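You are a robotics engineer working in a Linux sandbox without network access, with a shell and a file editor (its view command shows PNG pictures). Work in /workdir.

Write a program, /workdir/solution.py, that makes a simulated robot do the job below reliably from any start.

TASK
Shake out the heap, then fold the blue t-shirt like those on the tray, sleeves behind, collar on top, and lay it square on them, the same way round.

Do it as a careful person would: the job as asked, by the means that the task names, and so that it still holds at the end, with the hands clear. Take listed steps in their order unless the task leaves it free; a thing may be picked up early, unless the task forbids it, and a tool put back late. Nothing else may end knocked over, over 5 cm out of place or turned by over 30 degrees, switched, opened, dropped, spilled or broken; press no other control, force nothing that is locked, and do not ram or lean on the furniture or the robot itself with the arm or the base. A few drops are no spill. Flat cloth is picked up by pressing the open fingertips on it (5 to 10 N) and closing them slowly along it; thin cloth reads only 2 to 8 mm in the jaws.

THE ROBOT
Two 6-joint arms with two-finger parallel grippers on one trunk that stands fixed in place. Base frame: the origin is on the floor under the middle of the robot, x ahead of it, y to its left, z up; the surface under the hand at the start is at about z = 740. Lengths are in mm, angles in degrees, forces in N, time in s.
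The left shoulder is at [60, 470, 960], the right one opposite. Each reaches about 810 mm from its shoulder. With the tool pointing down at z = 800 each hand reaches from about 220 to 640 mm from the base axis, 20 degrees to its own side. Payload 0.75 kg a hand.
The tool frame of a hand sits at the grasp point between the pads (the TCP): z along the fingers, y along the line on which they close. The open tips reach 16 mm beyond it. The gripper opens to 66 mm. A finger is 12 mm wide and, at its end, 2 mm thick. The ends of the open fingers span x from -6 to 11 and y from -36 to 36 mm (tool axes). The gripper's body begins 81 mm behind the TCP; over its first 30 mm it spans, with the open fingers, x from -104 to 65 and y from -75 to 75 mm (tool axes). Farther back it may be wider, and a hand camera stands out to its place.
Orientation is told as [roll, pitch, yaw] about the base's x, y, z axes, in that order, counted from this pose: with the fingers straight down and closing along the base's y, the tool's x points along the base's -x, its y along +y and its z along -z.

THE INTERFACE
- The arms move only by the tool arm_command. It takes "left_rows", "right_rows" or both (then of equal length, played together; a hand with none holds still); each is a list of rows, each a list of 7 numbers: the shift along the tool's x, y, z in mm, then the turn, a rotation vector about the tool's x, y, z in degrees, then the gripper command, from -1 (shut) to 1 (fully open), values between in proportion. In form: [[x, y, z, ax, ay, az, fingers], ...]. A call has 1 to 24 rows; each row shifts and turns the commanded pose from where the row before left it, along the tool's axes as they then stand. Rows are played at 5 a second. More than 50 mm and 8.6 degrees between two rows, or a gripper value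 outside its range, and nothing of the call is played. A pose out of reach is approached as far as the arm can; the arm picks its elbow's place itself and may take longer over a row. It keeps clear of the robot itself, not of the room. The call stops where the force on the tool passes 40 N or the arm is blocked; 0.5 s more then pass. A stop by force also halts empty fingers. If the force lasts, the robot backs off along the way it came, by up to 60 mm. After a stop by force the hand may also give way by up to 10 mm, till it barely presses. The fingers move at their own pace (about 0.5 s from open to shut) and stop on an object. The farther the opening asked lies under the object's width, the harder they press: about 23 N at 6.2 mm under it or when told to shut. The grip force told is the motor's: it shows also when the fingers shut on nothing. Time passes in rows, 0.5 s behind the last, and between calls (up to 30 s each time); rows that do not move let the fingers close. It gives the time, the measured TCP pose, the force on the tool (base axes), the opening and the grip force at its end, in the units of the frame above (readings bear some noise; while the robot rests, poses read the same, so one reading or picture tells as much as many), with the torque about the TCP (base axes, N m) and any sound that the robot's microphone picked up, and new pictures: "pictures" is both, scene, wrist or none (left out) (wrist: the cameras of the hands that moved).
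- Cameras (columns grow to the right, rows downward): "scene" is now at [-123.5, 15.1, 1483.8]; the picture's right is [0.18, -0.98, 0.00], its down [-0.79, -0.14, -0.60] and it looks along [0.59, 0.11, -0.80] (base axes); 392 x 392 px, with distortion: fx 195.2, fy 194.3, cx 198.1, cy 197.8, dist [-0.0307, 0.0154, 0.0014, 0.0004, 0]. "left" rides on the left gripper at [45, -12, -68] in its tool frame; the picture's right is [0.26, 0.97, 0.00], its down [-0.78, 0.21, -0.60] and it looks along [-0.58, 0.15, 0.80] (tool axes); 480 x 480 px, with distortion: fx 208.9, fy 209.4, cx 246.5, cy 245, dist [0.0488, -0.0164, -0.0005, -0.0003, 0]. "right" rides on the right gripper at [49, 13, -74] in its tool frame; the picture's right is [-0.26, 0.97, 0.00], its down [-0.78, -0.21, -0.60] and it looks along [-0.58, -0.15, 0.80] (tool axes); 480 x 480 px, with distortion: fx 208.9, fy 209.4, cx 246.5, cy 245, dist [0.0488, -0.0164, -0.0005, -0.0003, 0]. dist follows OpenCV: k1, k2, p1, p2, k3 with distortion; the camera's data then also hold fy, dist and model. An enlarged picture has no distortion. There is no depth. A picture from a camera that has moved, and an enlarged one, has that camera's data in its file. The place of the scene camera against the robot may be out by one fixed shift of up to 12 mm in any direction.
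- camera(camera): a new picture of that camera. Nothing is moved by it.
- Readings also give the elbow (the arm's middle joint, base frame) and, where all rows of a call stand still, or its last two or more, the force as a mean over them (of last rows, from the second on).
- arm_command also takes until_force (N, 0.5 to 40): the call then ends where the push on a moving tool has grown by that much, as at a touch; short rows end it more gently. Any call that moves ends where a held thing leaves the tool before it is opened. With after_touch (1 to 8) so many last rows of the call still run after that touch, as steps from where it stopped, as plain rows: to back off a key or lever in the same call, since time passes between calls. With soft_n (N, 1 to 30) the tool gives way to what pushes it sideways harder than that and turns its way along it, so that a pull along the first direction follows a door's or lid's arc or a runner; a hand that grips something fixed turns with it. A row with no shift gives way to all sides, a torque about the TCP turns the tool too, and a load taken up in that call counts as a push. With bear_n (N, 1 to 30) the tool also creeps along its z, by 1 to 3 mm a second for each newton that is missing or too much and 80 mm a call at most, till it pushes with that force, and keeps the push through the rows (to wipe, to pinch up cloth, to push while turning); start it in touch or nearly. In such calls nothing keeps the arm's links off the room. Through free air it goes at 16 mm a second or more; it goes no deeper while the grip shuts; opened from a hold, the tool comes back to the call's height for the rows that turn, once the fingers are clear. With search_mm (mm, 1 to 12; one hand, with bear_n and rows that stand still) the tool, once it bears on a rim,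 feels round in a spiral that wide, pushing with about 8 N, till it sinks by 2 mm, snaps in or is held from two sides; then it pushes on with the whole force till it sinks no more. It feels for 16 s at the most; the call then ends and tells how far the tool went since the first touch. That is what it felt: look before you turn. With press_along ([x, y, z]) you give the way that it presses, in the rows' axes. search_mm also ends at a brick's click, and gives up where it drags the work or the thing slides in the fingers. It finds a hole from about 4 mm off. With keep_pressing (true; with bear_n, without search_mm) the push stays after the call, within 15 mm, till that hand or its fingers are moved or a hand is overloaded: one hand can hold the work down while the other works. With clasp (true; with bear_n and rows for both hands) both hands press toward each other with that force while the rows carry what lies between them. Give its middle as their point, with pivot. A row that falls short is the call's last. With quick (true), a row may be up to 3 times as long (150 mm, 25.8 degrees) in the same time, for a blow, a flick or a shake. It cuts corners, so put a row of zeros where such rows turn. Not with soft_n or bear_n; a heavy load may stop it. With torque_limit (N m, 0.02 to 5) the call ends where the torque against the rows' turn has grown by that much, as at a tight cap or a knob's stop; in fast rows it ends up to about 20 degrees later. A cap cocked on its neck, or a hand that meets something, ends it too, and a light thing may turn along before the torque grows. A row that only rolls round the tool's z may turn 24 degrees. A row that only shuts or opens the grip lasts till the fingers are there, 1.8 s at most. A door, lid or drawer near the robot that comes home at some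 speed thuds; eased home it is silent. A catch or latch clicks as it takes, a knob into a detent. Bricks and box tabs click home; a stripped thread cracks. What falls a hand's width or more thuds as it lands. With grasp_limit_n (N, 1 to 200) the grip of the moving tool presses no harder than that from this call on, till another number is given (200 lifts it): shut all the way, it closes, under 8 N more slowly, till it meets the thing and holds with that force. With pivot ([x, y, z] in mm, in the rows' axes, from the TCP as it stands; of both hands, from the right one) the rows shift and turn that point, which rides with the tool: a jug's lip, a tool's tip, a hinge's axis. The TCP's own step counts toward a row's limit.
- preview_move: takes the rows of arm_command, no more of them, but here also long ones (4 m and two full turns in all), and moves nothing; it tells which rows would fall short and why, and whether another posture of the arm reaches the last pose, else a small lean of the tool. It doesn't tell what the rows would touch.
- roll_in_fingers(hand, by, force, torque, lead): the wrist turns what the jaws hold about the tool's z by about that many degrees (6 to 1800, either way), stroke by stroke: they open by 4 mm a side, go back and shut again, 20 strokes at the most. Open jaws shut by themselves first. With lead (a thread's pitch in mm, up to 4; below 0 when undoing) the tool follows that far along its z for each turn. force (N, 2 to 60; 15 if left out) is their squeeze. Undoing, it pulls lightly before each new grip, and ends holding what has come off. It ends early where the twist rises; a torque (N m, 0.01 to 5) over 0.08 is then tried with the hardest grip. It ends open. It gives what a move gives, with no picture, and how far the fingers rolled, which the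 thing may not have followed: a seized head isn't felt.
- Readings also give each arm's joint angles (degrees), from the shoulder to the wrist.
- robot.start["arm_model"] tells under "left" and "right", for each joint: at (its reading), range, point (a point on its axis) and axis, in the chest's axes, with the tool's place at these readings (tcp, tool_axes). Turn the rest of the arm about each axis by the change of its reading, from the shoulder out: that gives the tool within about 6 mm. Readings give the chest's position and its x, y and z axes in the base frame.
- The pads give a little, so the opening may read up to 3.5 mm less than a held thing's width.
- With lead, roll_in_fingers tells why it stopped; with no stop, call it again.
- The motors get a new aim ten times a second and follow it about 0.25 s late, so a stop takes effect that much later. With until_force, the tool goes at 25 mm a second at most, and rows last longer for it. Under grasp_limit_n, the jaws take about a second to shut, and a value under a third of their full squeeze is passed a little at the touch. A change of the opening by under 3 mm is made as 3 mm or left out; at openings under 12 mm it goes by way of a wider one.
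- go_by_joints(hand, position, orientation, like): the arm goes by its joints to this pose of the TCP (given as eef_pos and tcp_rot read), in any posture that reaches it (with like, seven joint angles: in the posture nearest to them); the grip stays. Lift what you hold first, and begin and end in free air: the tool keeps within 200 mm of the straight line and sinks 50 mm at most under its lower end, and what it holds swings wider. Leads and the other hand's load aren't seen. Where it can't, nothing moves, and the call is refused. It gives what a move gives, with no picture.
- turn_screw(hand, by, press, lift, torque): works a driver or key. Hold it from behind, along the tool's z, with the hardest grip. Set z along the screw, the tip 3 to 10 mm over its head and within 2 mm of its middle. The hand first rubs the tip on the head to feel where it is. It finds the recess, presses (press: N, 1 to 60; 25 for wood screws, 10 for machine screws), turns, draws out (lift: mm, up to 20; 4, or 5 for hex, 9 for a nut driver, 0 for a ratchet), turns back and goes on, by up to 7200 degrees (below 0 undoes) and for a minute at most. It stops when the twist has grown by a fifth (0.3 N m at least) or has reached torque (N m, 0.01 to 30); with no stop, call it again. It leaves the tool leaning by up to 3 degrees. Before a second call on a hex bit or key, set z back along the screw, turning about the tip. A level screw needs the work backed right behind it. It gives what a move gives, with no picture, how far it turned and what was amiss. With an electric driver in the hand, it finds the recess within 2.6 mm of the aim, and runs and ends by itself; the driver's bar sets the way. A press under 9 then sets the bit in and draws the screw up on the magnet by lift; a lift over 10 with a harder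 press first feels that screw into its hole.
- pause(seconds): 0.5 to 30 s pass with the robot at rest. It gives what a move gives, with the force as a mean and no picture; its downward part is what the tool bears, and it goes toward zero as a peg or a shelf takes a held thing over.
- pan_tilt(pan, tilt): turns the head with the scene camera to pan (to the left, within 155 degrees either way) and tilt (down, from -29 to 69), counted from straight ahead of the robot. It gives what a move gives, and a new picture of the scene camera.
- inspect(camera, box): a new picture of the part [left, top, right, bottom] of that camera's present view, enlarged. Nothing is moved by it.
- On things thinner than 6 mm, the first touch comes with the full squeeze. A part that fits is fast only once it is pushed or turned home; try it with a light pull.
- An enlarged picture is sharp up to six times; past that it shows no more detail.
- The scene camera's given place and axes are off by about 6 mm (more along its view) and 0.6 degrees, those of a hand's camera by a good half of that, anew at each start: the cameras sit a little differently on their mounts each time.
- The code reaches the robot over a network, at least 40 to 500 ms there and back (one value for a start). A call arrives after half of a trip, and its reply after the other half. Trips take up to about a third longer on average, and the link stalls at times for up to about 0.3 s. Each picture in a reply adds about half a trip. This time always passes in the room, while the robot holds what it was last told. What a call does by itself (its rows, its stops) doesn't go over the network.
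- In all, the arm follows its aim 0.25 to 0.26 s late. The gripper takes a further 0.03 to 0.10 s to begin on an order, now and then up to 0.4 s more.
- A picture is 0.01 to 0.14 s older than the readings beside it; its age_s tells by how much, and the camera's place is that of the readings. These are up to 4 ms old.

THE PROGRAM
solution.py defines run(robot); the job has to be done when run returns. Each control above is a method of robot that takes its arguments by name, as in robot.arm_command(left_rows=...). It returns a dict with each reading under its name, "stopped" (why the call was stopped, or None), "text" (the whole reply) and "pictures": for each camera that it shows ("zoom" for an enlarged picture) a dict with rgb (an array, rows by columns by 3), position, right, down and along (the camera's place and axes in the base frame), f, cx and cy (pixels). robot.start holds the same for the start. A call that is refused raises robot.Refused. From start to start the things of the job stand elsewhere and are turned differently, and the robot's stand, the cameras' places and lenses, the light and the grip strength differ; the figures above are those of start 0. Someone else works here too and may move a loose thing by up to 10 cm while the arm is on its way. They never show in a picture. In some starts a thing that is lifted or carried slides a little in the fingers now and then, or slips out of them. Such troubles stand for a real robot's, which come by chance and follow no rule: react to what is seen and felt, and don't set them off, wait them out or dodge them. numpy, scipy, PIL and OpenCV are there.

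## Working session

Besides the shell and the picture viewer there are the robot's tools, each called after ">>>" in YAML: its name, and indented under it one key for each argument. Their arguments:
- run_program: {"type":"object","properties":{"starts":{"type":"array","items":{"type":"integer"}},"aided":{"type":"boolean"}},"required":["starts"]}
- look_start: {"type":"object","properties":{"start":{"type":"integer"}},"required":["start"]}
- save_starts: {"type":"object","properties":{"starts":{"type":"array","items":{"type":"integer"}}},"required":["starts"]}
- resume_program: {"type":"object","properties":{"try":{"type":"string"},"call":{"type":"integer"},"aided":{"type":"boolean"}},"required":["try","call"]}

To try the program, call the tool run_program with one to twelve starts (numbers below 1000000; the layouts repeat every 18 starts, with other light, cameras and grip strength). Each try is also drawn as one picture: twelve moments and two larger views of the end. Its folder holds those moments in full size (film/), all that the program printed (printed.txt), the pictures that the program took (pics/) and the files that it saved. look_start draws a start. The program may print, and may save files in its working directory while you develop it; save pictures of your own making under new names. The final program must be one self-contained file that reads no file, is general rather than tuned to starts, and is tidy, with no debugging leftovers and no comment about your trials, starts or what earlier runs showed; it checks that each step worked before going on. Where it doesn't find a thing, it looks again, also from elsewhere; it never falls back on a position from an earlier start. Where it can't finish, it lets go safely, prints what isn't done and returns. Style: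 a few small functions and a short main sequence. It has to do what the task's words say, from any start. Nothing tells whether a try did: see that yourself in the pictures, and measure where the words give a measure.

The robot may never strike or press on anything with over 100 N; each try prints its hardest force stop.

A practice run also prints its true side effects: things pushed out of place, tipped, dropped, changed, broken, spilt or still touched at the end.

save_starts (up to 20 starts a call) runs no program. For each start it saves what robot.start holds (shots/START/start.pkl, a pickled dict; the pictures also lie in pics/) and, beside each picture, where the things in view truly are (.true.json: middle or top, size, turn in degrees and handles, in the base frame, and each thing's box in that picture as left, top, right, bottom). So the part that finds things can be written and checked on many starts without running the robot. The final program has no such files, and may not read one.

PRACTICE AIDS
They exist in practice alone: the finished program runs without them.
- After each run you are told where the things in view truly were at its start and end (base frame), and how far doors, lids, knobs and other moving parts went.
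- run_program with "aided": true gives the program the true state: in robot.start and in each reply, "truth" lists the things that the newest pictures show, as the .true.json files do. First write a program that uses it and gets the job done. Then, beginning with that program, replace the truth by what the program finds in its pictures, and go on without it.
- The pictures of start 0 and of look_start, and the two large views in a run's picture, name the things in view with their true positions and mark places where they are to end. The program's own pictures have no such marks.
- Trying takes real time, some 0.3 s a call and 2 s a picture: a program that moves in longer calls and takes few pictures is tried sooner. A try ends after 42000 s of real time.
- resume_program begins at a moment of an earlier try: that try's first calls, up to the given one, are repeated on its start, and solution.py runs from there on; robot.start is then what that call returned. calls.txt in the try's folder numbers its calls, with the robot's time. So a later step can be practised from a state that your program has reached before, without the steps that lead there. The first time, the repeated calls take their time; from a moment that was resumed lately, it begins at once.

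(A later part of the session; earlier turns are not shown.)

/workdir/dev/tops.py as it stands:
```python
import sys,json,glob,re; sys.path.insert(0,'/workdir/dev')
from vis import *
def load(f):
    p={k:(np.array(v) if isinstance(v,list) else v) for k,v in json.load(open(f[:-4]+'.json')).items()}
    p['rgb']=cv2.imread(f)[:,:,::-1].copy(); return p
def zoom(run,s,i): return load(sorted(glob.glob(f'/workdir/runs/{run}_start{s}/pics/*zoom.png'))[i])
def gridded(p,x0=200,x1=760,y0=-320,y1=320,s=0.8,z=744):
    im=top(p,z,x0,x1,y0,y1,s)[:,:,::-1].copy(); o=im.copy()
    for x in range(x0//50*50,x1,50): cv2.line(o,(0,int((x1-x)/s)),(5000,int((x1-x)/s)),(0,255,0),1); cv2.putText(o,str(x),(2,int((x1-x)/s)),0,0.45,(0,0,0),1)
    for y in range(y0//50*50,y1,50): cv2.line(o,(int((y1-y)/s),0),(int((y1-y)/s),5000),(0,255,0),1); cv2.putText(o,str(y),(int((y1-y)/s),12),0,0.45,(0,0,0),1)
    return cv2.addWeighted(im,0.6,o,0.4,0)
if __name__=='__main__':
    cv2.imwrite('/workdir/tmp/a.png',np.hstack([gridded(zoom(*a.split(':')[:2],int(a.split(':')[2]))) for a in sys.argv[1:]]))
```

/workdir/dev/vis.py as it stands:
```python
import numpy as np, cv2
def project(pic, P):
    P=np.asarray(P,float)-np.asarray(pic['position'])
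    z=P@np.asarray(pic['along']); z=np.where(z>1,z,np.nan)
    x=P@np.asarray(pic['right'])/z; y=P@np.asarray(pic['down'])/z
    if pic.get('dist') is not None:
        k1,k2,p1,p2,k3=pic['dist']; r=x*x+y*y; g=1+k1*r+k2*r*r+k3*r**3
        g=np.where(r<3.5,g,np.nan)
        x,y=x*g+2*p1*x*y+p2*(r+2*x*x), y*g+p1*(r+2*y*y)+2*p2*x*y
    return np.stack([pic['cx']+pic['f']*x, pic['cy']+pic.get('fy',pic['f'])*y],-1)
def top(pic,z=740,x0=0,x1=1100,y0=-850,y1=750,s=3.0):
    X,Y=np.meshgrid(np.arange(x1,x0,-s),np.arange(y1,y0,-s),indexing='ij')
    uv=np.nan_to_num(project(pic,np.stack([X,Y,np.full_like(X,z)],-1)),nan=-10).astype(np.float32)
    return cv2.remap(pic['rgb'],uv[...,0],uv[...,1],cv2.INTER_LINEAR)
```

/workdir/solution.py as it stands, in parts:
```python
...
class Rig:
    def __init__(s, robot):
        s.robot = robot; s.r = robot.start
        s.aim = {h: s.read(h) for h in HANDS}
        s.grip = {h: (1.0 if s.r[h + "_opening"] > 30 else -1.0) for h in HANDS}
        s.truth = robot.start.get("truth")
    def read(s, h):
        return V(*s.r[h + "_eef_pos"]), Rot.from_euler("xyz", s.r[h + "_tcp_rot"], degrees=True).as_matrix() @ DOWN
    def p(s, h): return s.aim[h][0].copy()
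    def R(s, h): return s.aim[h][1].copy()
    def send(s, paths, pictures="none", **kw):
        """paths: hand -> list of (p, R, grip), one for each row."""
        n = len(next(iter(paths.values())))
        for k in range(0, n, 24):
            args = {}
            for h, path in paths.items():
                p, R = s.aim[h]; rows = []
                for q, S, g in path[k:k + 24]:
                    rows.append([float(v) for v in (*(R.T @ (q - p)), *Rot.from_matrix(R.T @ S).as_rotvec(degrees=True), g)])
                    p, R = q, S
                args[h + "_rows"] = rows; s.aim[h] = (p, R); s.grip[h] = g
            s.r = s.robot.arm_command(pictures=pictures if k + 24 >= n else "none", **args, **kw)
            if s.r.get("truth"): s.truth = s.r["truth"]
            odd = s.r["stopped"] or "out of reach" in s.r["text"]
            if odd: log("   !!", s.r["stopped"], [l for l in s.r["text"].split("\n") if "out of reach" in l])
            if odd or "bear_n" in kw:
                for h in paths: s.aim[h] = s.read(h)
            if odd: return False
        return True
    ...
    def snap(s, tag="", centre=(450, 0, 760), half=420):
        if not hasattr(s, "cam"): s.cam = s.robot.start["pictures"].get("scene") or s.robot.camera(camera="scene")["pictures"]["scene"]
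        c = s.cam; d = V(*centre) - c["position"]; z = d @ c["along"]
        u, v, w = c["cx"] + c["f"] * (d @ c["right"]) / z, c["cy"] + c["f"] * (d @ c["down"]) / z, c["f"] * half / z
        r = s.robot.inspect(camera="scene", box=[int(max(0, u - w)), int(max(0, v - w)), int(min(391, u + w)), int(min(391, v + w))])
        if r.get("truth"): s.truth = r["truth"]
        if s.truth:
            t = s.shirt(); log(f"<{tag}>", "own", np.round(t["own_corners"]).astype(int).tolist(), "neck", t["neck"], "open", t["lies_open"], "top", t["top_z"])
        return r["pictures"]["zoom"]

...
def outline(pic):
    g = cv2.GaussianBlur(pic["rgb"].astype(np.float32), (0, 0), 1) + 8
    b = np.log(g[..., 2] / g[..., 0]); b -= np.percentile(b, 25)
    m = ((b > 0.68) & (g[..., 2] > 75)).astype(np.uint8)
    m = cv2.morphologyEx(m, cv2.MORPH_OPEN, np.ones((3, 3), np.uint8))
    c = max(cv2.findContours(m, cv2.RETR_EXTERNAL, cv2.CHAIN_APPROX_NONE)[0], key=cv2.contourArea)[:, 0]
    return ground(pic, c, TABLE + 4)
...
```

View /workdir/tmp/a.png

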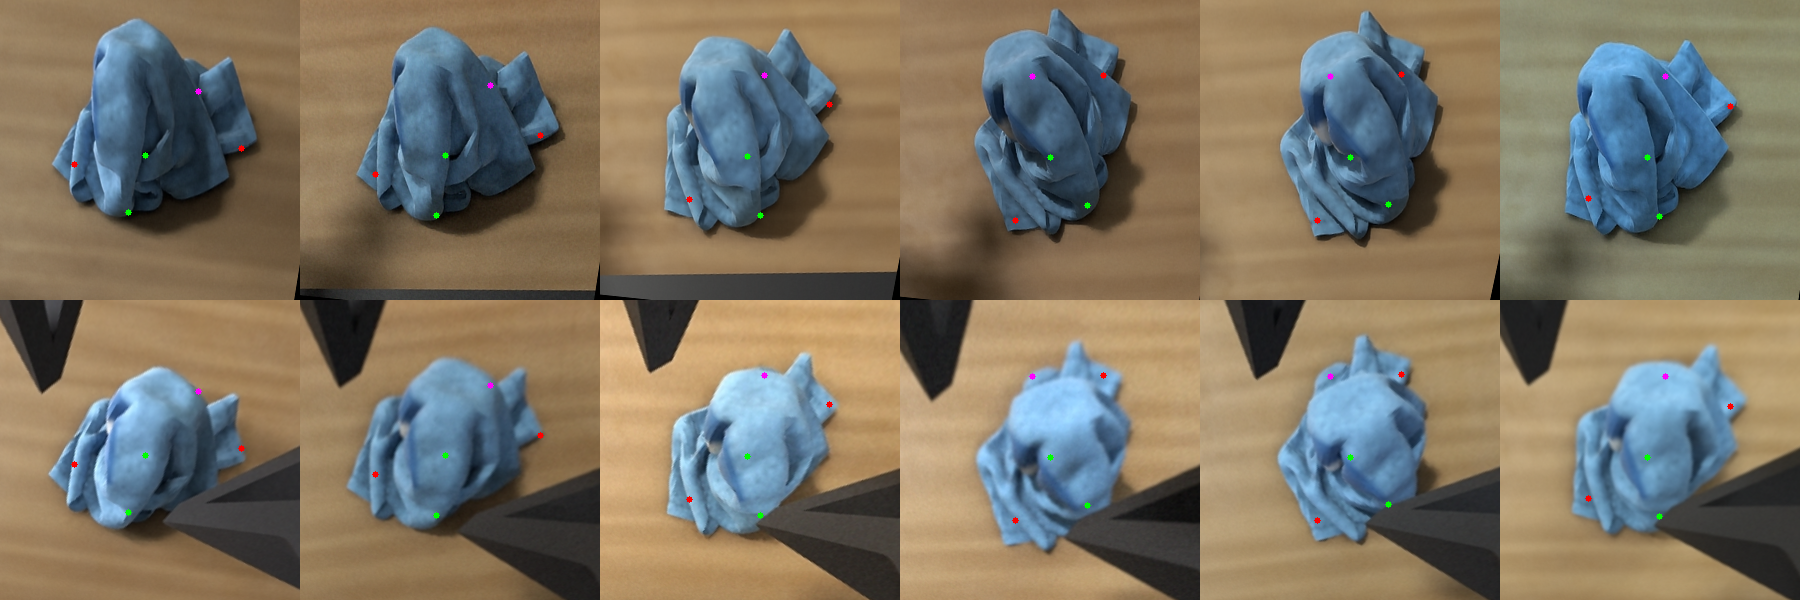

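```bash
cd /workdir; cat > dev/base.py <<'EOF'
"""Shake out the blue t-shirt, fold it like those on the tray and lay it on them."""
import itertools

import cv2
import numpy as np
from scipy import ndimage, optimize
from scipy.spatial.transform import Rotation

HANDS = ("left", "right")
SIDE = {"left": 1, "right": -1}
TABLE = 740.0
FINGERTIP = 16.0                    # from the TCP to the ends of the fingers
WRIST = 216.0                       # from the wrist joint to the ends of the fingers
UPPER_ARM, FOREARM = 306.0, 300.0
DECK_X, DECK_Z = 182.0, 860.0       # front edge and top of the plate that the arms stand on
FINGERS_DOWN = np.diag([-1.0, 1.0, -1.0])
# Balls that enclose a gripper: x, y, z from the fingertips in tool axes, and radius.
GRIPPER = np.array([[0, 48, -112, 32], [0, -48, -112, 32], [0, 0, -115, 40], [-100, 0, -130, 40],
                    [47, 0, -87, 22], [0, 0, -170, 40], [0, 0, -220, 45], [0, 0, -45, 35]], float)
MAP_CORNER, MAP_CELL, MAP_SHAPE = np.array([150.0, -760.0]), 2.0, (420, 680)


class Setback(Exception):
    """A step did not work out."""


def vec(*values):
    return np.array(values, float)


def unit(v):
    return v / (np.linalg.norm(v, axis=-1, keepdims=True) + 1e-9)


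def heading(v):
    return np.degrees(np.arctan2(v[1], v[0]))


def toward(angle):
    return vec(np.cos(np.radians(angle)), np.sin(np.radians(angle)))


def wrap(angle, period=360):
    return (angle + period / 2) % period - period / 2


def above(xy, height):
    return vec(xy[0], xy[1], TABLE + height)


# ---------------------------------------------------------------- arm geometry

def shoulder(hand):
    return vec(60, 470 * SIDE[hand], 960)


def bearing(hand, point):
    return heading(point[:2] - shoulder(hand)[:2])


def tool(yaw, lean=0.0):
    """Fingers down and closing across yaw, their tips swung toward yaw by lean."""
    return Rotation.from_euler("ZY", [yaw, -lean], degrees=True).as_matrix() @ FINGERS_DOWN


def strain(hand, tip, fingers):
    """How far beyond its comfortable range the arm would be (below 0: within it), and the wrist's bend."""
    wrist = tip - WRIST * fingers - shoulder(hand)
    span = np.linalg.norm(wrist, axis=-1)
    rise = np.arcsin(wrist[..., 2] / span)
    spread = np.arccos(np.minimum(span / (UPPER_ARM + FOREARM), 1))
    out = np.sum(unit(wrist[..., :2]) * fingers[..., :2], -1)
    bend = np.degrees(np.arccos(np.clip(out * np.cos(rise - spread) + fingers[..., 2] * np.sin(rise - spread), -1, 1)))
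    return np.max([span - 582, 13 - np.degrees(rise + spread), bend - 116], 0), bend


def eased(hand, tip, axes):
    """The tool's axes, with the fingers swung away from the shoulder as far as it takes to reach tip."""
    hinge = vec(*toward(bearing(hand, tip) - 90), 0)
    options = Rotation.from_rotvec(np.outer(np.arange(0, 90, 0.5), hinge), degrees=True).as_matrix() @ axes
    return options[np.argmin(np.maximum(strain(hand, tip, options[:, :, 2])[0], 0))]


def balls(tip, axes):
    return tip + GRIPPER[:, :3] @ axes.T


def stances(hand, tip, closing):
    """Ways (cost, yaw, lean) to set both fingertips down at tip, best closing along that heading."""
    out, straight = [], bearing(hand, tip)
    for swing, lean in itertools.product(range(-110, 111, 10), range(-20, 66, 5)):
        axes = tool(straight + swing, lean)
        excess, bend = strain(hand, tip, axes[:, 2])
        if excess > 0 or (swing and bend < 25):
            continue
        centres = balls(tip, axes)
        off_deck = np.hypot(np.maximum(centres[:, 0] - DECK_X, 0), np.maximum(centres[:, 2] - DECK_Z - 60, 0))
        if np.all(off_deck > GRIPPER[:, 3] + 4):
            askew = 0 if closing is None else wrap(straight + swing + 90 - closing, 180)
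            out.append((askew ** 2 + 0.3 * (lean - 5) ** 2 + 0.05 * swing ** 2, straight + swing, lean))
    return sorted(out)


def choose_stances(spots):
    """A (yaw, lean) for each hand at its (tip, closing), such that the grippers keep apart."""
    options = {hand: stances(hand, *spot) for hand, spot in spots.items()}
    if not all(options.values()):
        raise Setback("the cloth lies out of reach")
    if len(options) == 1:
        return {hand: ways[0][1:] for hand, ways in options.items()}
    a, b = (np.array([balls(spots[hand][0], tool(*way[1:])) for way in options[hand]]) for hand in HANDS)
    gaps = np.linalg.norm(a[:, None, :, None] - b[None, :, None], axis=-1) - GRIPPER[:, 3, None] - GRIPPER[:, 3]
    cost = np.add.outer(*([way[0] for way in options[hand]] for hand in HANDS))
    cost[gaps.min((2, 3)) < 22] = np.inf
    if np.isinf(cost.min()):
        raise Setback("the hands would be in each other's way")
    return {hand: options[hand][i][1:] for hand, i in zip(HANDS, np.unravel_index(cost.argmin(), cost.shape))}


# ---------------------------------------------------------------- the robot

class Rig:
    """Moves the fingertips to places as the scene camera sees them."""

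    def __init__(self, robot):
        self.robot, self.reply = robot, robot.start
        self.bias = {hand: np.zeros(3) for hand in HANDS}
        self.aim = {hand: self.measured(hand) for hand in HANDS}
        self.jaws = {hand: 66.0 if self.opening(hand) > 30 else 0.0 for hand in HANDS}
        self.yaw = {hand: self.reply[hand + "_tcp_rot"][2] for hand in HANDS}
        self.camera_shift = np.zeros(3)
        self.head = self.wood = None

    def measured(self, hand):
        axes = Rotation.from_euler("xyz", self.reply[hand + "_tcp_rot"], degrees=True).as_matrix() @ FINGERS_DOWN
        return self.reply[hand + "_eef_pos"] + FINGERTIP * axes[:, 2] + self.bias[hand], axes

    def opening(self, hand):
        return self.reply[hand + "_opening"]

    def tip(self, hand):
        return self.aim[hand][0]

    def play(self, paths, **options):
        """Send one row for each (tip, axes, jaws) in the hands' paths."""
        for first in range(0, len(next(iter(paths.values()))), 24):
            rows = {}
            for hand, path in paths.items():
                rows[hand + "_rows"] = []
                for tip, axes, jaws in path[first:first + 24]:
                    last_tip, last = self.aim[hand]
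                    shift = last.T @ (tip - last_tip - FINGERTIP * (axes[:, 2] - last[:, 2]))
                    turn = Rotation.from_matrix(last.T @ axes).as_rotvec(degrees=True)
                    rows[hand + "_rows"].append([*shift.tolist(), *turn.tolist(), float(jaws) / 33 - 1])
                    self.aim[hand], self.jaws[hand] = (tip, axes), jaws
            self.reply = self.robot.arm_command(**rows, **options)
            failed = self.reply["stopped"] or ("out of reach" in self.reply["text"] and "out of reach")
            if failed or "bear_n" in options:
                self.aim.update({hand: self.measured(hand) for hand in paths})
            if failed:
                raise Setback(f"a move was cut short ({failed})")

    def line(self, hand, start, goal, rows):
        turn = Rotation.from_matrix(start[1].T @ eased(hand, *goal[:2])).as_rotvec()
        path = []
        for share in np.arange(1, rows + 1) / rows:
            tip = start[0] + share * (goal[0] - start[0])
            axes = eased(hand, tip, start[1] @ Rotation.from_rotvec(share * turn).as_matrix())
            path.append((tip, axes, goal[2] if len(goal) > 2 else start[2]))
        return path

    def move(self, *waypoints, speed=220, rest=0, **options):
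        """Go through waypoints, each a dict of hand: (tip, axes) or (tip, axes, jaws), at speed mm/s."""
        paths = {hand: [(*self.aim[hand], self.jaws[hand])] for hand in waypoints[0]}
        most = 3 if options.get("quick") else 1
        for waypoint in waypoints:
            way = max(np.linalg.norm(goal[0] - paths[hand][-1][0]) for hand, goal in waypoint.items())
            for rows in range(max(1, int(np.ceil(way * 5 / speed))), 80):
                legs = {hand: self.line(hand, paths[hand][-1], goal, rows) for hand, goal in waypoint.items()}
                if all(row_size(a, b) < most for hand, leg in legs.items() for a, b in zip(paths[hand][-1:] + leg, leg)):
                    break
            for hand, leg in legs.items():
                paths[hand] += leg
        self.play({hand: path[1:] + path[-1:] * rest for hand, path in paths.items()}, **options)

    def set_jaws(self, hands, widths, **options):
        self.play({hand: [(*self.aim[hand], width) for width in widths] for hand in hands}, **options)

    def zoom(self, centre, radius):
        """An enlarged scene picture of what lies within radius of centre."""
        half = self.head["f"] * radius / ((centre - self.head["position"]) @ self.head["along"])
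        middle = np.clip(project(self.head, centre + self.camera_shift), half, len(self.head["rgb"]) - 1 - half)
        box = [int(round(v)) for v in (*(middle - half), *(middle + half))]
        picture = dict(self.robot.inspect(camera="scene", box=box)["pictures"]["zoom"])
        picture["position"] = picture["position"] - self.camera_shift
        return picture


def row_size(a, b):
    """The step from pose a to pose b, as a share of what one row may hold."""
    shift = np.linalg.norm(b[0] - a[0] - FINGERTIP * (b[1][:, 2] - a[1][:, 2]))
    turn = np.degrees(np.arccos(np.clip((np.trace(a[1].T @ b[1]) - 1) / 2, -1, 1)))
    return max(shift / 49.5, turn / 8.5)


# ---------------------------------------------------------------- pictures

def project(picture, points):
    rays = points - picture["position"]
    flat = np.stack([rays @ picture["right"], rays @ picture["down"]], -1) / (rays @ picture["along"])[..., None]
    return vec(picture["cx"], picture["cy"]) + picture["f"] * flat


def unproject(picture, pixels, level, axis=2):
    """Where the pixels' rays meet the plane on which that coordinate equals level."""
    flat = (pixels - vec(picture["cx"], picture["cy"])) / picture["f"]
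    rays = picture["along"] + flat[..., :1] * picture["right"] + flat[..., 1:] * picture["down"]
    return picture["position"] + rays * (level - picture["position"][axis]) / rays[..., axis, None]


def tones(picture, wood):
    """Log red, green and blue of each pixel against the table's, which takes out the light's colour."""
    return np.moveaxis(np.log((cv2.GaussianBlur(picture["rgb"].astype(np.float32), (0, 0), 0.8) + 4) / (wood + 4)), 2, 0)


def blue_cloth(picture, wood):
    red, _, blue = tones(picture, wood)
    sure = ndimage.binary_opening((blue - red > 0.8) & (blue > -0.9), iterations=1)
    return ndimage.binary_dilation(sure, iterations=2) & (blue - red > 0.58)


def largest(mask):
    labels, count = ndimage.label(mask)
    if not count:
        return mask
    return ndimage.binary_fill_holes(labels == 1 + np.argmax(np.bincount(labels.ravel())[1:]))


def from_above(picture, mask, height):
    """A mask of the picture, laid out on the table's map at that height."""
    cells = np.moveaxis(np.indices(MAP_SHAPE), 0, -1) * MAP_CELL + MAP_CORNER
    pixels = project(picture, np.dstack([cells, np.full(MAP_SHAPE, TABLE + height)])).astype(np.float32)
    return cv2.remap(mask.astype(np.float32), pixels[..., 0], pixels[..., 1], cv2.INTER_LINEAR) > 0.5


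class Frame:
    """Flat coordinates: s along a heading from an origin, t to the left of it."""

    def __init__(self, x, y, angle):
        self.origin, self.angle = vec(x, y), angle
        self.axes = np.array([toward(angle), toward(angle + 90)])

    def at(self, s, t):
        return self.origin + vec(s, t) @ self.axes

    def place(self, points):
        return self.origin + points @ self.axes

    def local(self, points):
        return (points - self.origin) @ self.axes.T


class Patch:
    """A region of the table's map."""

    def __init__(self, mask):
        self.cells = np.argwhere(mask) * MAP_CELL + MAP_CORNER
        self.area = len(self.cells) * MAP_CELL ** 2
        self.centre = self.cells.mean(0)
        rim = max(cv2.findContours(mask.astype(np.uint8), cv2.RETR_EXTERNAL, cv2.CHAIN_APPROX_NONE)[0], key=len)
        self.rim = rim[:, 0, ::-1] * MAP_CELL + MAP_CORNER
        inner, outer = (cv2.distanceTransform(m.astype(np.uint8), cv2.DIST_L2, 5) for m in (mask, ~mask))
        self.depths = (inner - outer) * MAP_CELL

    def depth(self, points):
        """How far inside the region the points lie; below 0 outside."""
        return ndimage.map_coordinates(self.depths, ((np.atleast_2d(points) - MAP_CORNER) / MAP_CELL).T, order=1, mode="nearest")

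    def inside(self, point, radius):
        """The middle of what lies within radius of a point of the rim."""
        return self.cells[np.linalg.norm(self.cells - point, axis=1) < radius].mean(0)

    def corners(self):
        """The rim's outward corners, as (point, sharpness in degrees)."""
        before, after = unit(np.roll(self.rim, 9, 0) - self.rim), unit(np.roll(self.rim, -9, 0) - self.rim)
        sharp = np.degrees(np.arccos(np.clip(-np.sum(before * after, 1), -1, 1)))
        sharp[self.depth(self.rim + 8 * unit(before + after)) < 0] = 0
        sharp = ndimage.gaussian_filter1d(sharp, 1, mode="wrap")
        peaks = (sharp == ndimage.maximum_filter1d(sharp, 21, mode="wrap")) & (sharp > 25)
        return list(zip(self.rim[peaks], sharp[peaks]))


def edge_points(*corners):
    """Points every 10 mm along a line through corners (s, t), and their mirror images."""
    legs = [np.linspace(a, b, int(np.linalg.norm(np.subtract(a, b)) / 10) + 1) for a, b in zip(corners, corners[1:])]
    return np.vstack(legs + [leg * (1, -1) for leg in legs])


LENGTH, HALF_WIDTH = 445.0, 165.0
HEM = edge_points((0, 5), (0, HALF_WIDTH - 15))
SIDES = edge_points((15, HALF_WIDTH), (170, HALF_WIDTH))
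SHOULDERS = edge_points((LENGTH - 50, 130), (LENGTH - 18, 70), (LENGTH - 3, 52), (LENGTH - 14, 30), (LENGTH - 16, 5))


def match(patch, frame, points, slack=10):
    return float(np.mean(np.exp(-(patch.depth(frame.place(points)) / slack) ** 2)))


def find_hem(patch):
    """The frame at the middle of the hem, s toward the collar, that best explains the outline."""
    hull = cv2.approxPolyDP(cv2.convexHull(patch.rim.astype(np.float32)), 12, True)[:, 0].astype(float)
    core = edge_points((30, 130), (160, 130), (160, 0), (30, 0), (30, 130))

    def score(pose, slack):
        frame = Frame(*pose)
        edges = match(patch, frame, HEM, slack) + match(patch, frame, SIDES, slack)
        return edges + 0.5 * match(patch, frame, SHOULDERS, 2 * slack) + np.mean(np.minimum(patch.depth(frame.place(core)), 0)) / 10

    def refine(pose, slack):
        start = np.vstack([pose, pose + np.diag([slack, slack, slack / 4])])
        return optimize.minimize(lambda p: -score(p, slack), pose, method="Nelder-Mead",
                                 options={"initial_simplex": start, "xatol": 0.5, "fatol": 0.005}).x

    poses = []
    for a, b in zip(hull, np.roll(hull, 1, 0)):
        angle = heading(b - a) + 90
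        angle += 180 * (toward(angle) @ (patch.centre - a) < 0)
        poses.append(refine(refine(vec(*(a + b) / 2, angle), 30), 12))
    return Frame(*max(poses, key=lambda pose: score(pose, 12)))


# ---------------------------------------------------------------- basic steps

def park(rig, hands=HANDS):
    rig.move({hand: (vec(330, 480 * SIDE[hand], 1000), tool(0), 66) for hand in hands}, speed=400, quick=True)


def calibrate(rig):
    """Aim the head, learn the table's colour, and see where the camera puts each hand's fingertips."""
    rig.head = rig.robot.pan_tilt(pan=-8, tilt=50)["pictures"]["scene"]
    spots = np.array([above(xy, 0) for xy in itertools.product(range(300, 700, 20), range(-250, 350, 20))])
    columns, rows = np.round(project(rig.head, spots)).astype(int).T
    rig.wood = np.median(rig.head["rgb"][rows, columns], 0)
    rig.move({hand: (vec(470, 135 * SIDE[hand], 925), tool(12 * SIDE[hand]), 0) for hand in HANDS}, rest=2)
    offsets = {}
    for hand in HANDS:
        tip, axes = rig.measured(hand)
        picture = rig.zoom(tip, 90)
        dark = largest(tones(picture, rig.wood).max(0) < -0.55)
        seen = unproject(picture, np.argwhere(dark)[:, ::-1], tip[2]) - tip
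        seen = seen[np.linalg.norm(seen, axis=1) < 45]
        along = seen[:, :2] @ unit(tip[:2] - picture["position"][:2])
        offsets[hand] = seen[along < along.min() + 2].mean(0)
    rig.camera_shift = np.mean(list(offsets.values()), 0)
    for hand in HANDS:
        rig.bias[hand] = offsets[hand] - rig.camera_shift
        rig.aim[hand] = (rig.tip(hand) + rig.bias[hand], rig.aim[hand][1])


def look(rig, height=4):
    picture = rig.zoom(vec(480, 20, TABLE), 370)
    return Patch(largest(from_above(picture, blue_cloth(picture, rig.wood), height)))


def pinch(rig, spots, jaws=46, level=0):
    """Press the open fingertips on the cloth at each hand's (place, closing heading) and shut them."""
    chosen = choose_stances({hand: (above(xy, level), closing) for hand, (xy, closing) in spots.items()})
    rig.yaw.update({hand: way[0] for hand, way in chosen.items()})

    def poses(height):
        return {hand: (above(spots[hand][0], level + height), tool(*way), jaws) for hand, way in chosen.items()}

    rig.move(poses(130), speed=400, quick=True)
    rig.move(poses(40), poses(8), speed=160)
    rig.set_jaws(spots, [jaws] * 3, bear_n=6)
    rig.set_jaws(spots, [jaws * 0.65, 14, 0], bear_n=6)


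def let_go(rig, hands=HANDS, jaws=30):
    rig.set_jaws(hands, [jaws])
    rig.move({hand: (rig.tip(hand) - 45 * rig.aim[hand][1][:, 2], rig.aim[hand][1]) for hand in hands},
             {hand: (rig.tip(hand) - 70 * rig.aim[hand][1][:, 2] + vec(0, 0, 60), rig.aim[hand][1]) for hand in hands})
    park(rig, hands)


class Hold:
    """Cloth held in both hands."""

    def __init__(self, rig, y=20):
        line = (rig.tip("left") - rig.tip("right"))[:2]
        self.rig, self.y = rig, y
        self.gap, self.angle = np.linalg.norm(line), heading(line)
        self.middle = (rig.tip("left") + rig.tip("right"))[:2] / 2

    def poses(self, middle, height, angle=90):
        return {hand: (above(middle + SIDE[hand] * self.gap / 2 * toward(angle), height),
                       tool(self.rig.yaw[hand] + angle - self.angle, self.lean)) for hand in HANDS}
    lean = 0

    def at(self, x, height):
        return self.poses(vec(x, self.y), height)

    def shake(self, x, height):
        self.rig.move(*[self.at(x + dx, height + dz) for dx, dz in [(35, -45), (-35, 25)] * 3 + [(0, 0)]], speed=700, quick=True, rest=2)

    def lay(self, x, way, drop, drag=30):
        """Lower the cloth, which hangs by drop, while drawing it along x in that way (+1, -1) up to x."""
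        start = x - way * (drop + drag)
        self.rig.move(self.at(start, drop + 25), self.at(start + way * 15, drop - 10), self.at(x - way * drag, 25), self.at(x, 10), speed=180)
EOF
cat > dev/dbg.py <<'EOF'

import pickle, time
def log(*a):
    with open("log.txt", "a") as f: print(*a, file=f)
class Spy:
    def __init__(s, robot): s.r = robot; s.start = robot.start; s.Refused = robot.Refused; s.truth = {}; s.n = 0; s.z = 0; s.t = 0; s.keep(robot.start)
    def keep(s, r):
        for t in r.get("truth") or []: s.truth[t["name"]] = t
    def __getattr__(s, name):
        def call(**kw):
            r = getattr(s.r, name)(**kw); s.n += 1; s.keep(r); s.t = r.get("time_s", s.t)
            if name == "inspect":
                t = s.truth.get("blue t-shirt")
                log(f"#{s.n} t={s.t} zoom{s.z}", *(["own", np.round(t["own_corners"]).astype(int).tolist(), "neck", t["neck"], "open", t["lies_open"], "top", t["top_z"]] if t else [])); s.z += 1
            if name == "arm_command":
                if r["stopped"] or "out of reach" in r["text"]: log(f"#{s.n} !!", r["stopped"], [l for l in r["text"].split("\n") if "out of reach" in l])
                log(f"  .{s.n} t={s.t}", "bear" if "bear_n" in kw else "", *[f"{h[0]} {r[h+'_eef_pos']} {r[h+'_tcp_rot']} F{r[h+'_wrist_force']} o={r[h+'_opening']}" for h in HANDS if h + "_rows" in kw])
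            return r
        return call
def save(rig): log("STATE", repr(dict(shift=rig.camera_shift.tolist(), bias={h: rig.bias[h].tolist() for h in HANDS}, wood=rig.wood.tolist())))
def restore(robot, st):
    rig = Rig(robot); rig.head = robot.camera(camera="scene")["pictures"]["scene"]
    rig.camera_shift = vec(*st["shift"]); rig.wood = vec(*st["wood"]); rig.bias = {h: vec(*st["bias"][h]) for h in HANDS}
    rig.aim = {h: (vec(330, 480 * SIDE[h], 1000), tool(0)) for h in HANDS}
    return rig
EOF
cat > dev/e4.py <<'EOF'
def open_heap(rig):
    patch = look(rig)
    pairs = itertools.combinations(patch.corners(), 2)
    best = max(pairs, key=lambda p: np.linalg.norm(p[0][0] - p[1][0]) + 0.5 * (p[0][1] + p[1][1]))
    pts = []
    for p, _ in best:
        far = unit(p - patch.centre) @ unit(p - rig.head["position"][:2])
        pts.append(patch.inside(p, 38 + 30 * max(0, far)))
    pts.sort(key=lambda p: -p[1]); log("heap", np.round(pts).tolist())
    pinch(rig, {h: (p, bearing(h, p) + 90) for h, p in zip(HANDS, pts)}, jaws=66)
    hold = Hold(rig); rig.yaw = {"left": -70 - 90 + hold.angle, "right": 70 - 90 + hold.angle}
    first = {h: (rig.tip(h) + vec(0, 0, 120), rig.aim[h][1]) for h in HANDS}
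    hold.gap = 300
    rig.move(first, hold.at(520, 420))
    while hold.gap < 620:
        hold.gap += 45
        rig.move(hold.at(520, 420))
        got = np.linalg.norm(rig.measured("left")[0] - rig.measured("right")[0]); log("stretch", hold.gap, round(got))
        if hold.gap - got > 22: break
    hold.gap = got - 20
    hold.shake(520, 420); rig.zoom(vec(520, 20, 1000), 350)
    hold.lay(320, -1, 300); let_go(rig)
def report(patch, f): log("hem", np.round(f.origin), round(f.angle), [round(match(patch, f, P), 2) for P in (HEM, SIDES, SHOULDERS)], patch.area)
def by_hem(rig):
    patch = look(rig); f = find_hem(patch); report(patch, f)
    pts = []
    for s in (1, -1):
        c = patch.rim[np.argmin(np.linalg.norm(patch.rim - f.at(-15, s * (HALF_WIDTH + 15)), axis=1))]
        pts.append(c + vec(18, -s * 20) @ f.axes)
    pts.sort(key=lambda p: -p[1])
    pinch(rig, {h: (p, f.angle + 90 - 25 * SIDE[h]) for h, p in zip(HANDS, pts)})
    hold = Hold(rig); log("gap", hold.gap); hold.gap = min(hold.gap, 285)
    rig.move(hold.at(500, 200), hold.at(560, 520)); hold.shake(560, 520); rig.zoom(vec(560, 20, 1020), 350)
    hold.lay(290, -1, 420, drag=25); let_go(rig)
def ends_of(patch, f, t, inset=18):
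    L = f.local(patch.cells); s = L[np.abs(L[:, 1] - t) < 5, 0]
    return f.at(s.min() + inset, t), f.at(s.max() - inset, t)
FOLD = 92
def first_side(rig):
    patch = look(rig); f = find_hem(patch); report(patch, f)
    hem, sh = ends_of(patch, f, FOLD)
    pinch(rig, {"left": (sh, f.angle + 90), "right": (hem, f.angle + 90)}, jaws=40)
    hold = Hold(rig, 45); log("gap", hold.gap)
    rig.move({h: (rig.tip(h) + vec(0, -30, 120), rig.aim[h][1]) for h in HANDS}, hold.poses(vec(470, 40), 300, 30), hold.at(520, 420)); rig.zoom(vec(520, 20, 1000), 350)
    hold.lay(285, -1, 340); let_go(rig)
def near_edge(patch, y0=-130, y1=210):
    ys = np.arange(y0, y1, 10); xs = [patch.cells[np.abs(patch.cells[:, 1] - y) < 3, 0].min() for y in ys]
    vx, vy, x, y = cv2.fitLine(np.float32(np.c_[xs, ys]), cv2.DIST_HUBER, 0, .01, .01)[:, 0]
    return Frame(x, y, heading(vec(vx, vy) * np.sign(vy)))
def second_side(rig):
    patch = look(rig); f = near_edge(patch); W = 192
    hem, sh = ends_of(patch, f, -W)
    pinch(rig, {"left": (sh, f.angle + 90), "right": (hem, f.angle + 90)}, jaws=40)
    hold = Hold(rig); log("gap", hold.gap); d = f.axes[1]
    P = lambda a, z: hold.poses(hold.middle + a * d, z, hold.angle)
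    rig.move(P(30, 70), P(90, 140), P(170, 172), speed=150, rest=2); rig.zoom(vec(400, 20, 800), 300)
    rig.move(P(150, 150), P(15, 25), P(0, 14), speed=130); let_go(rig)
def half(rig):
    patch = look(rig, 10); f = near_edge(patch); L = f.local(patch.cells)
    s = L[:, 0].max() - 232; t = L[np.abs(L[:, 0] - s) < 30, 1]; log("strip", np.ptp(L[:, 0]), np.ptp(t))
    pinch(rig, {"left": (f.at(s, t.max() - 20), f.angle + 60), "right": (f.at(s, t.min() + 20), f.angle + 60)}, jaws=56)
    hold = Hold(rig); log("gap", hold.gap, hold.angle, rig.yaw); hold.angle %= 360; hold.lean = 30
    rig.move({h: (rig.tip(h) + vec(0, 0, 100), rig.aim[h][1]) for h in HANDS}, hold.poses(vec(380, 20), 260, 150), hold.at(480, 280)); rig.zoom(vec(480, 20, 900), 250)
    hold.lay(380, -1, 225); let_go(rig)
def carry(rig):
    rig.zoom(vec(480, 20, 750), 200); patch = look(rig, 15)
    (cx, cy), (a, b), ang = cv2.minAreaRect(patch.rim.astype(np.float32)); f = Frame(cx, cy, wrap(ang, 90)); L = f.local(patch.cells); log("pack", np.ptp(L, axis=0), f.angle)
    pinch(rig, {"right": (f.at(L[:, 0].min() + 22, 0), f.angle)}, jaws=66)
    t = rig.robot.truth["folded white t-shirt"]; g = Frame(*t["centre"][:2], t["yaw"] + 90)
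    R = tool(rig.yaw["right"] + g.angle - f.angle); p = rig.tip("right")[:2]
    rig.move({"right": (above(p + 60 * f.axes[0], 130), tool(rig.yaw["right"]))}, {"right": (above(p + 130 * f.axes[0], 300), tool(rig.yaw["right"]))}, speed=150); rig.zoom(above(p + 130 * f.axes[0], 200), 220)
    rig.move({"right": (above(g.at(112, 0), 300), R)}, speed=150, rest=2); rig.zoom(above(g.at(60, 0), 150), 220)
    rig.move({"right": (above(g.at(105, 0), 47 + 205), R)}, {"right": (above(g.at(-85, 0), 47 + 25), R)}, {"right": (above(g.at(-100, 0), 47 + 12), R)}, speed=120)
    let_go(rig, ["right"]); rig.move({"right": (vec(330, -50, 1050), tool(50))}); rig.zoom(above(g.origin, 50), 200)
def run(robot):
    t0 = time.time(); rig = Rig(Spy(robot))
    try:
        calibrate(rig); save(rig); park(rig)
        for step in (open_heap, by_hem, first_side, second_side, half, carry):
            log("STEP", step.__name__, "after call", rig.robot.n); step(rig)
    except Setback as e: log("SETBACK", e)
    log("real", time.time() - t0)
EOF
cat > dev/go.sh <<'EOF'
#!/bin/bash
cd /workdir; cat dev/base.py dev/dbg.py "$@" > solution.py; python3 -c "import solution"; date
EOF
dev/go.sh dev/e4.py
cat > dev/t_hem.py <<'EOF'
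import sys,time; sys.path.insert(0,'dev'); sys.path.insert(0,'.')
from tops import zoom
from solution import *
ims=[]
for s in (0,1,4,8,14,9):
  col=[]
  for i in (2,3,4):
    p=zoom('007',s,i); wood=np.median(zoom('007',s,2)['rgb'].reshape(-1,3),0)
    t=time.time(); patch=Patch(largest(from_above(p,blue_cloth(p,wood),4))); f=find_hem(patch); t=time.time()-t
    im=p['rgb'][:,:,::-1].copy()
    def dots(P,c,r=1):
        for q in project(p,np.c_[P,np.full(len(P),744)]): cv2.circle(im,tuple(np.round(q).astype(int)),r,c,-1)
    dots(patch.rim,(0,255,0),0)
    if i==2:
        best = max(itertools.combinations(patch.corners(), 2), key=lambda p: np.linalg.norm(p[0][0] - p[1][0]) + 0.5 * (p[0][1] + p[1][1]))
        dots(np.array([patch.inside(q,38+30*max(0,unit(q - patch.centre) @ unit(q - p["position"][:2]))) for q,_ in best]),(0,0,255),4)
    else: dots(f.place(np.vstack([HEM,SIDES,SHOULDERS])),(0,0,255))
    cv2.putText(im,' '.join('%.2f'%match(patch,f,P) for P in (HEM,SIDES,SHOULDERS))+' %.2fs'%t,(4,20),0,0.6,(0,255,255),2); col.append(cv2.resize(im,(290,290),interpolation=cv2.INTER_AREA))
  ims.append(np.vstack(col))
cv2.imwrite('tmp/a.png',np.hstack(ims))
t=time.time()
print(choose_stances({'left':(vec(300,20,740),150),'right':(vec(450,20,740),150)}),time.time()-t)
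print(choose_stances({'left':(vec(665,112,740),90),'right':(vec(290,112,740),90)}))
print(choose_stances({'left':(vec(265,60,740),25),'right':(vec(400,-100,740),140)}))
EOF
python3 dev/t_hem.py
```

```text
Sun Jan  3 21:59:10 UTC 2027
{'left': (np.float64(-121.92751306414704), -15), 'right': (np.float64(51.483073692897236), 15)} 0.147308349609375
{'left': (np.float64(-10.614311124096215), 45), 'right': (np.float64(28.43661315421791), 20)}
{'left': (np.float64(-53.43494882292201), 5), 'right': (np.float64(57.41950921665634), 15)}
```

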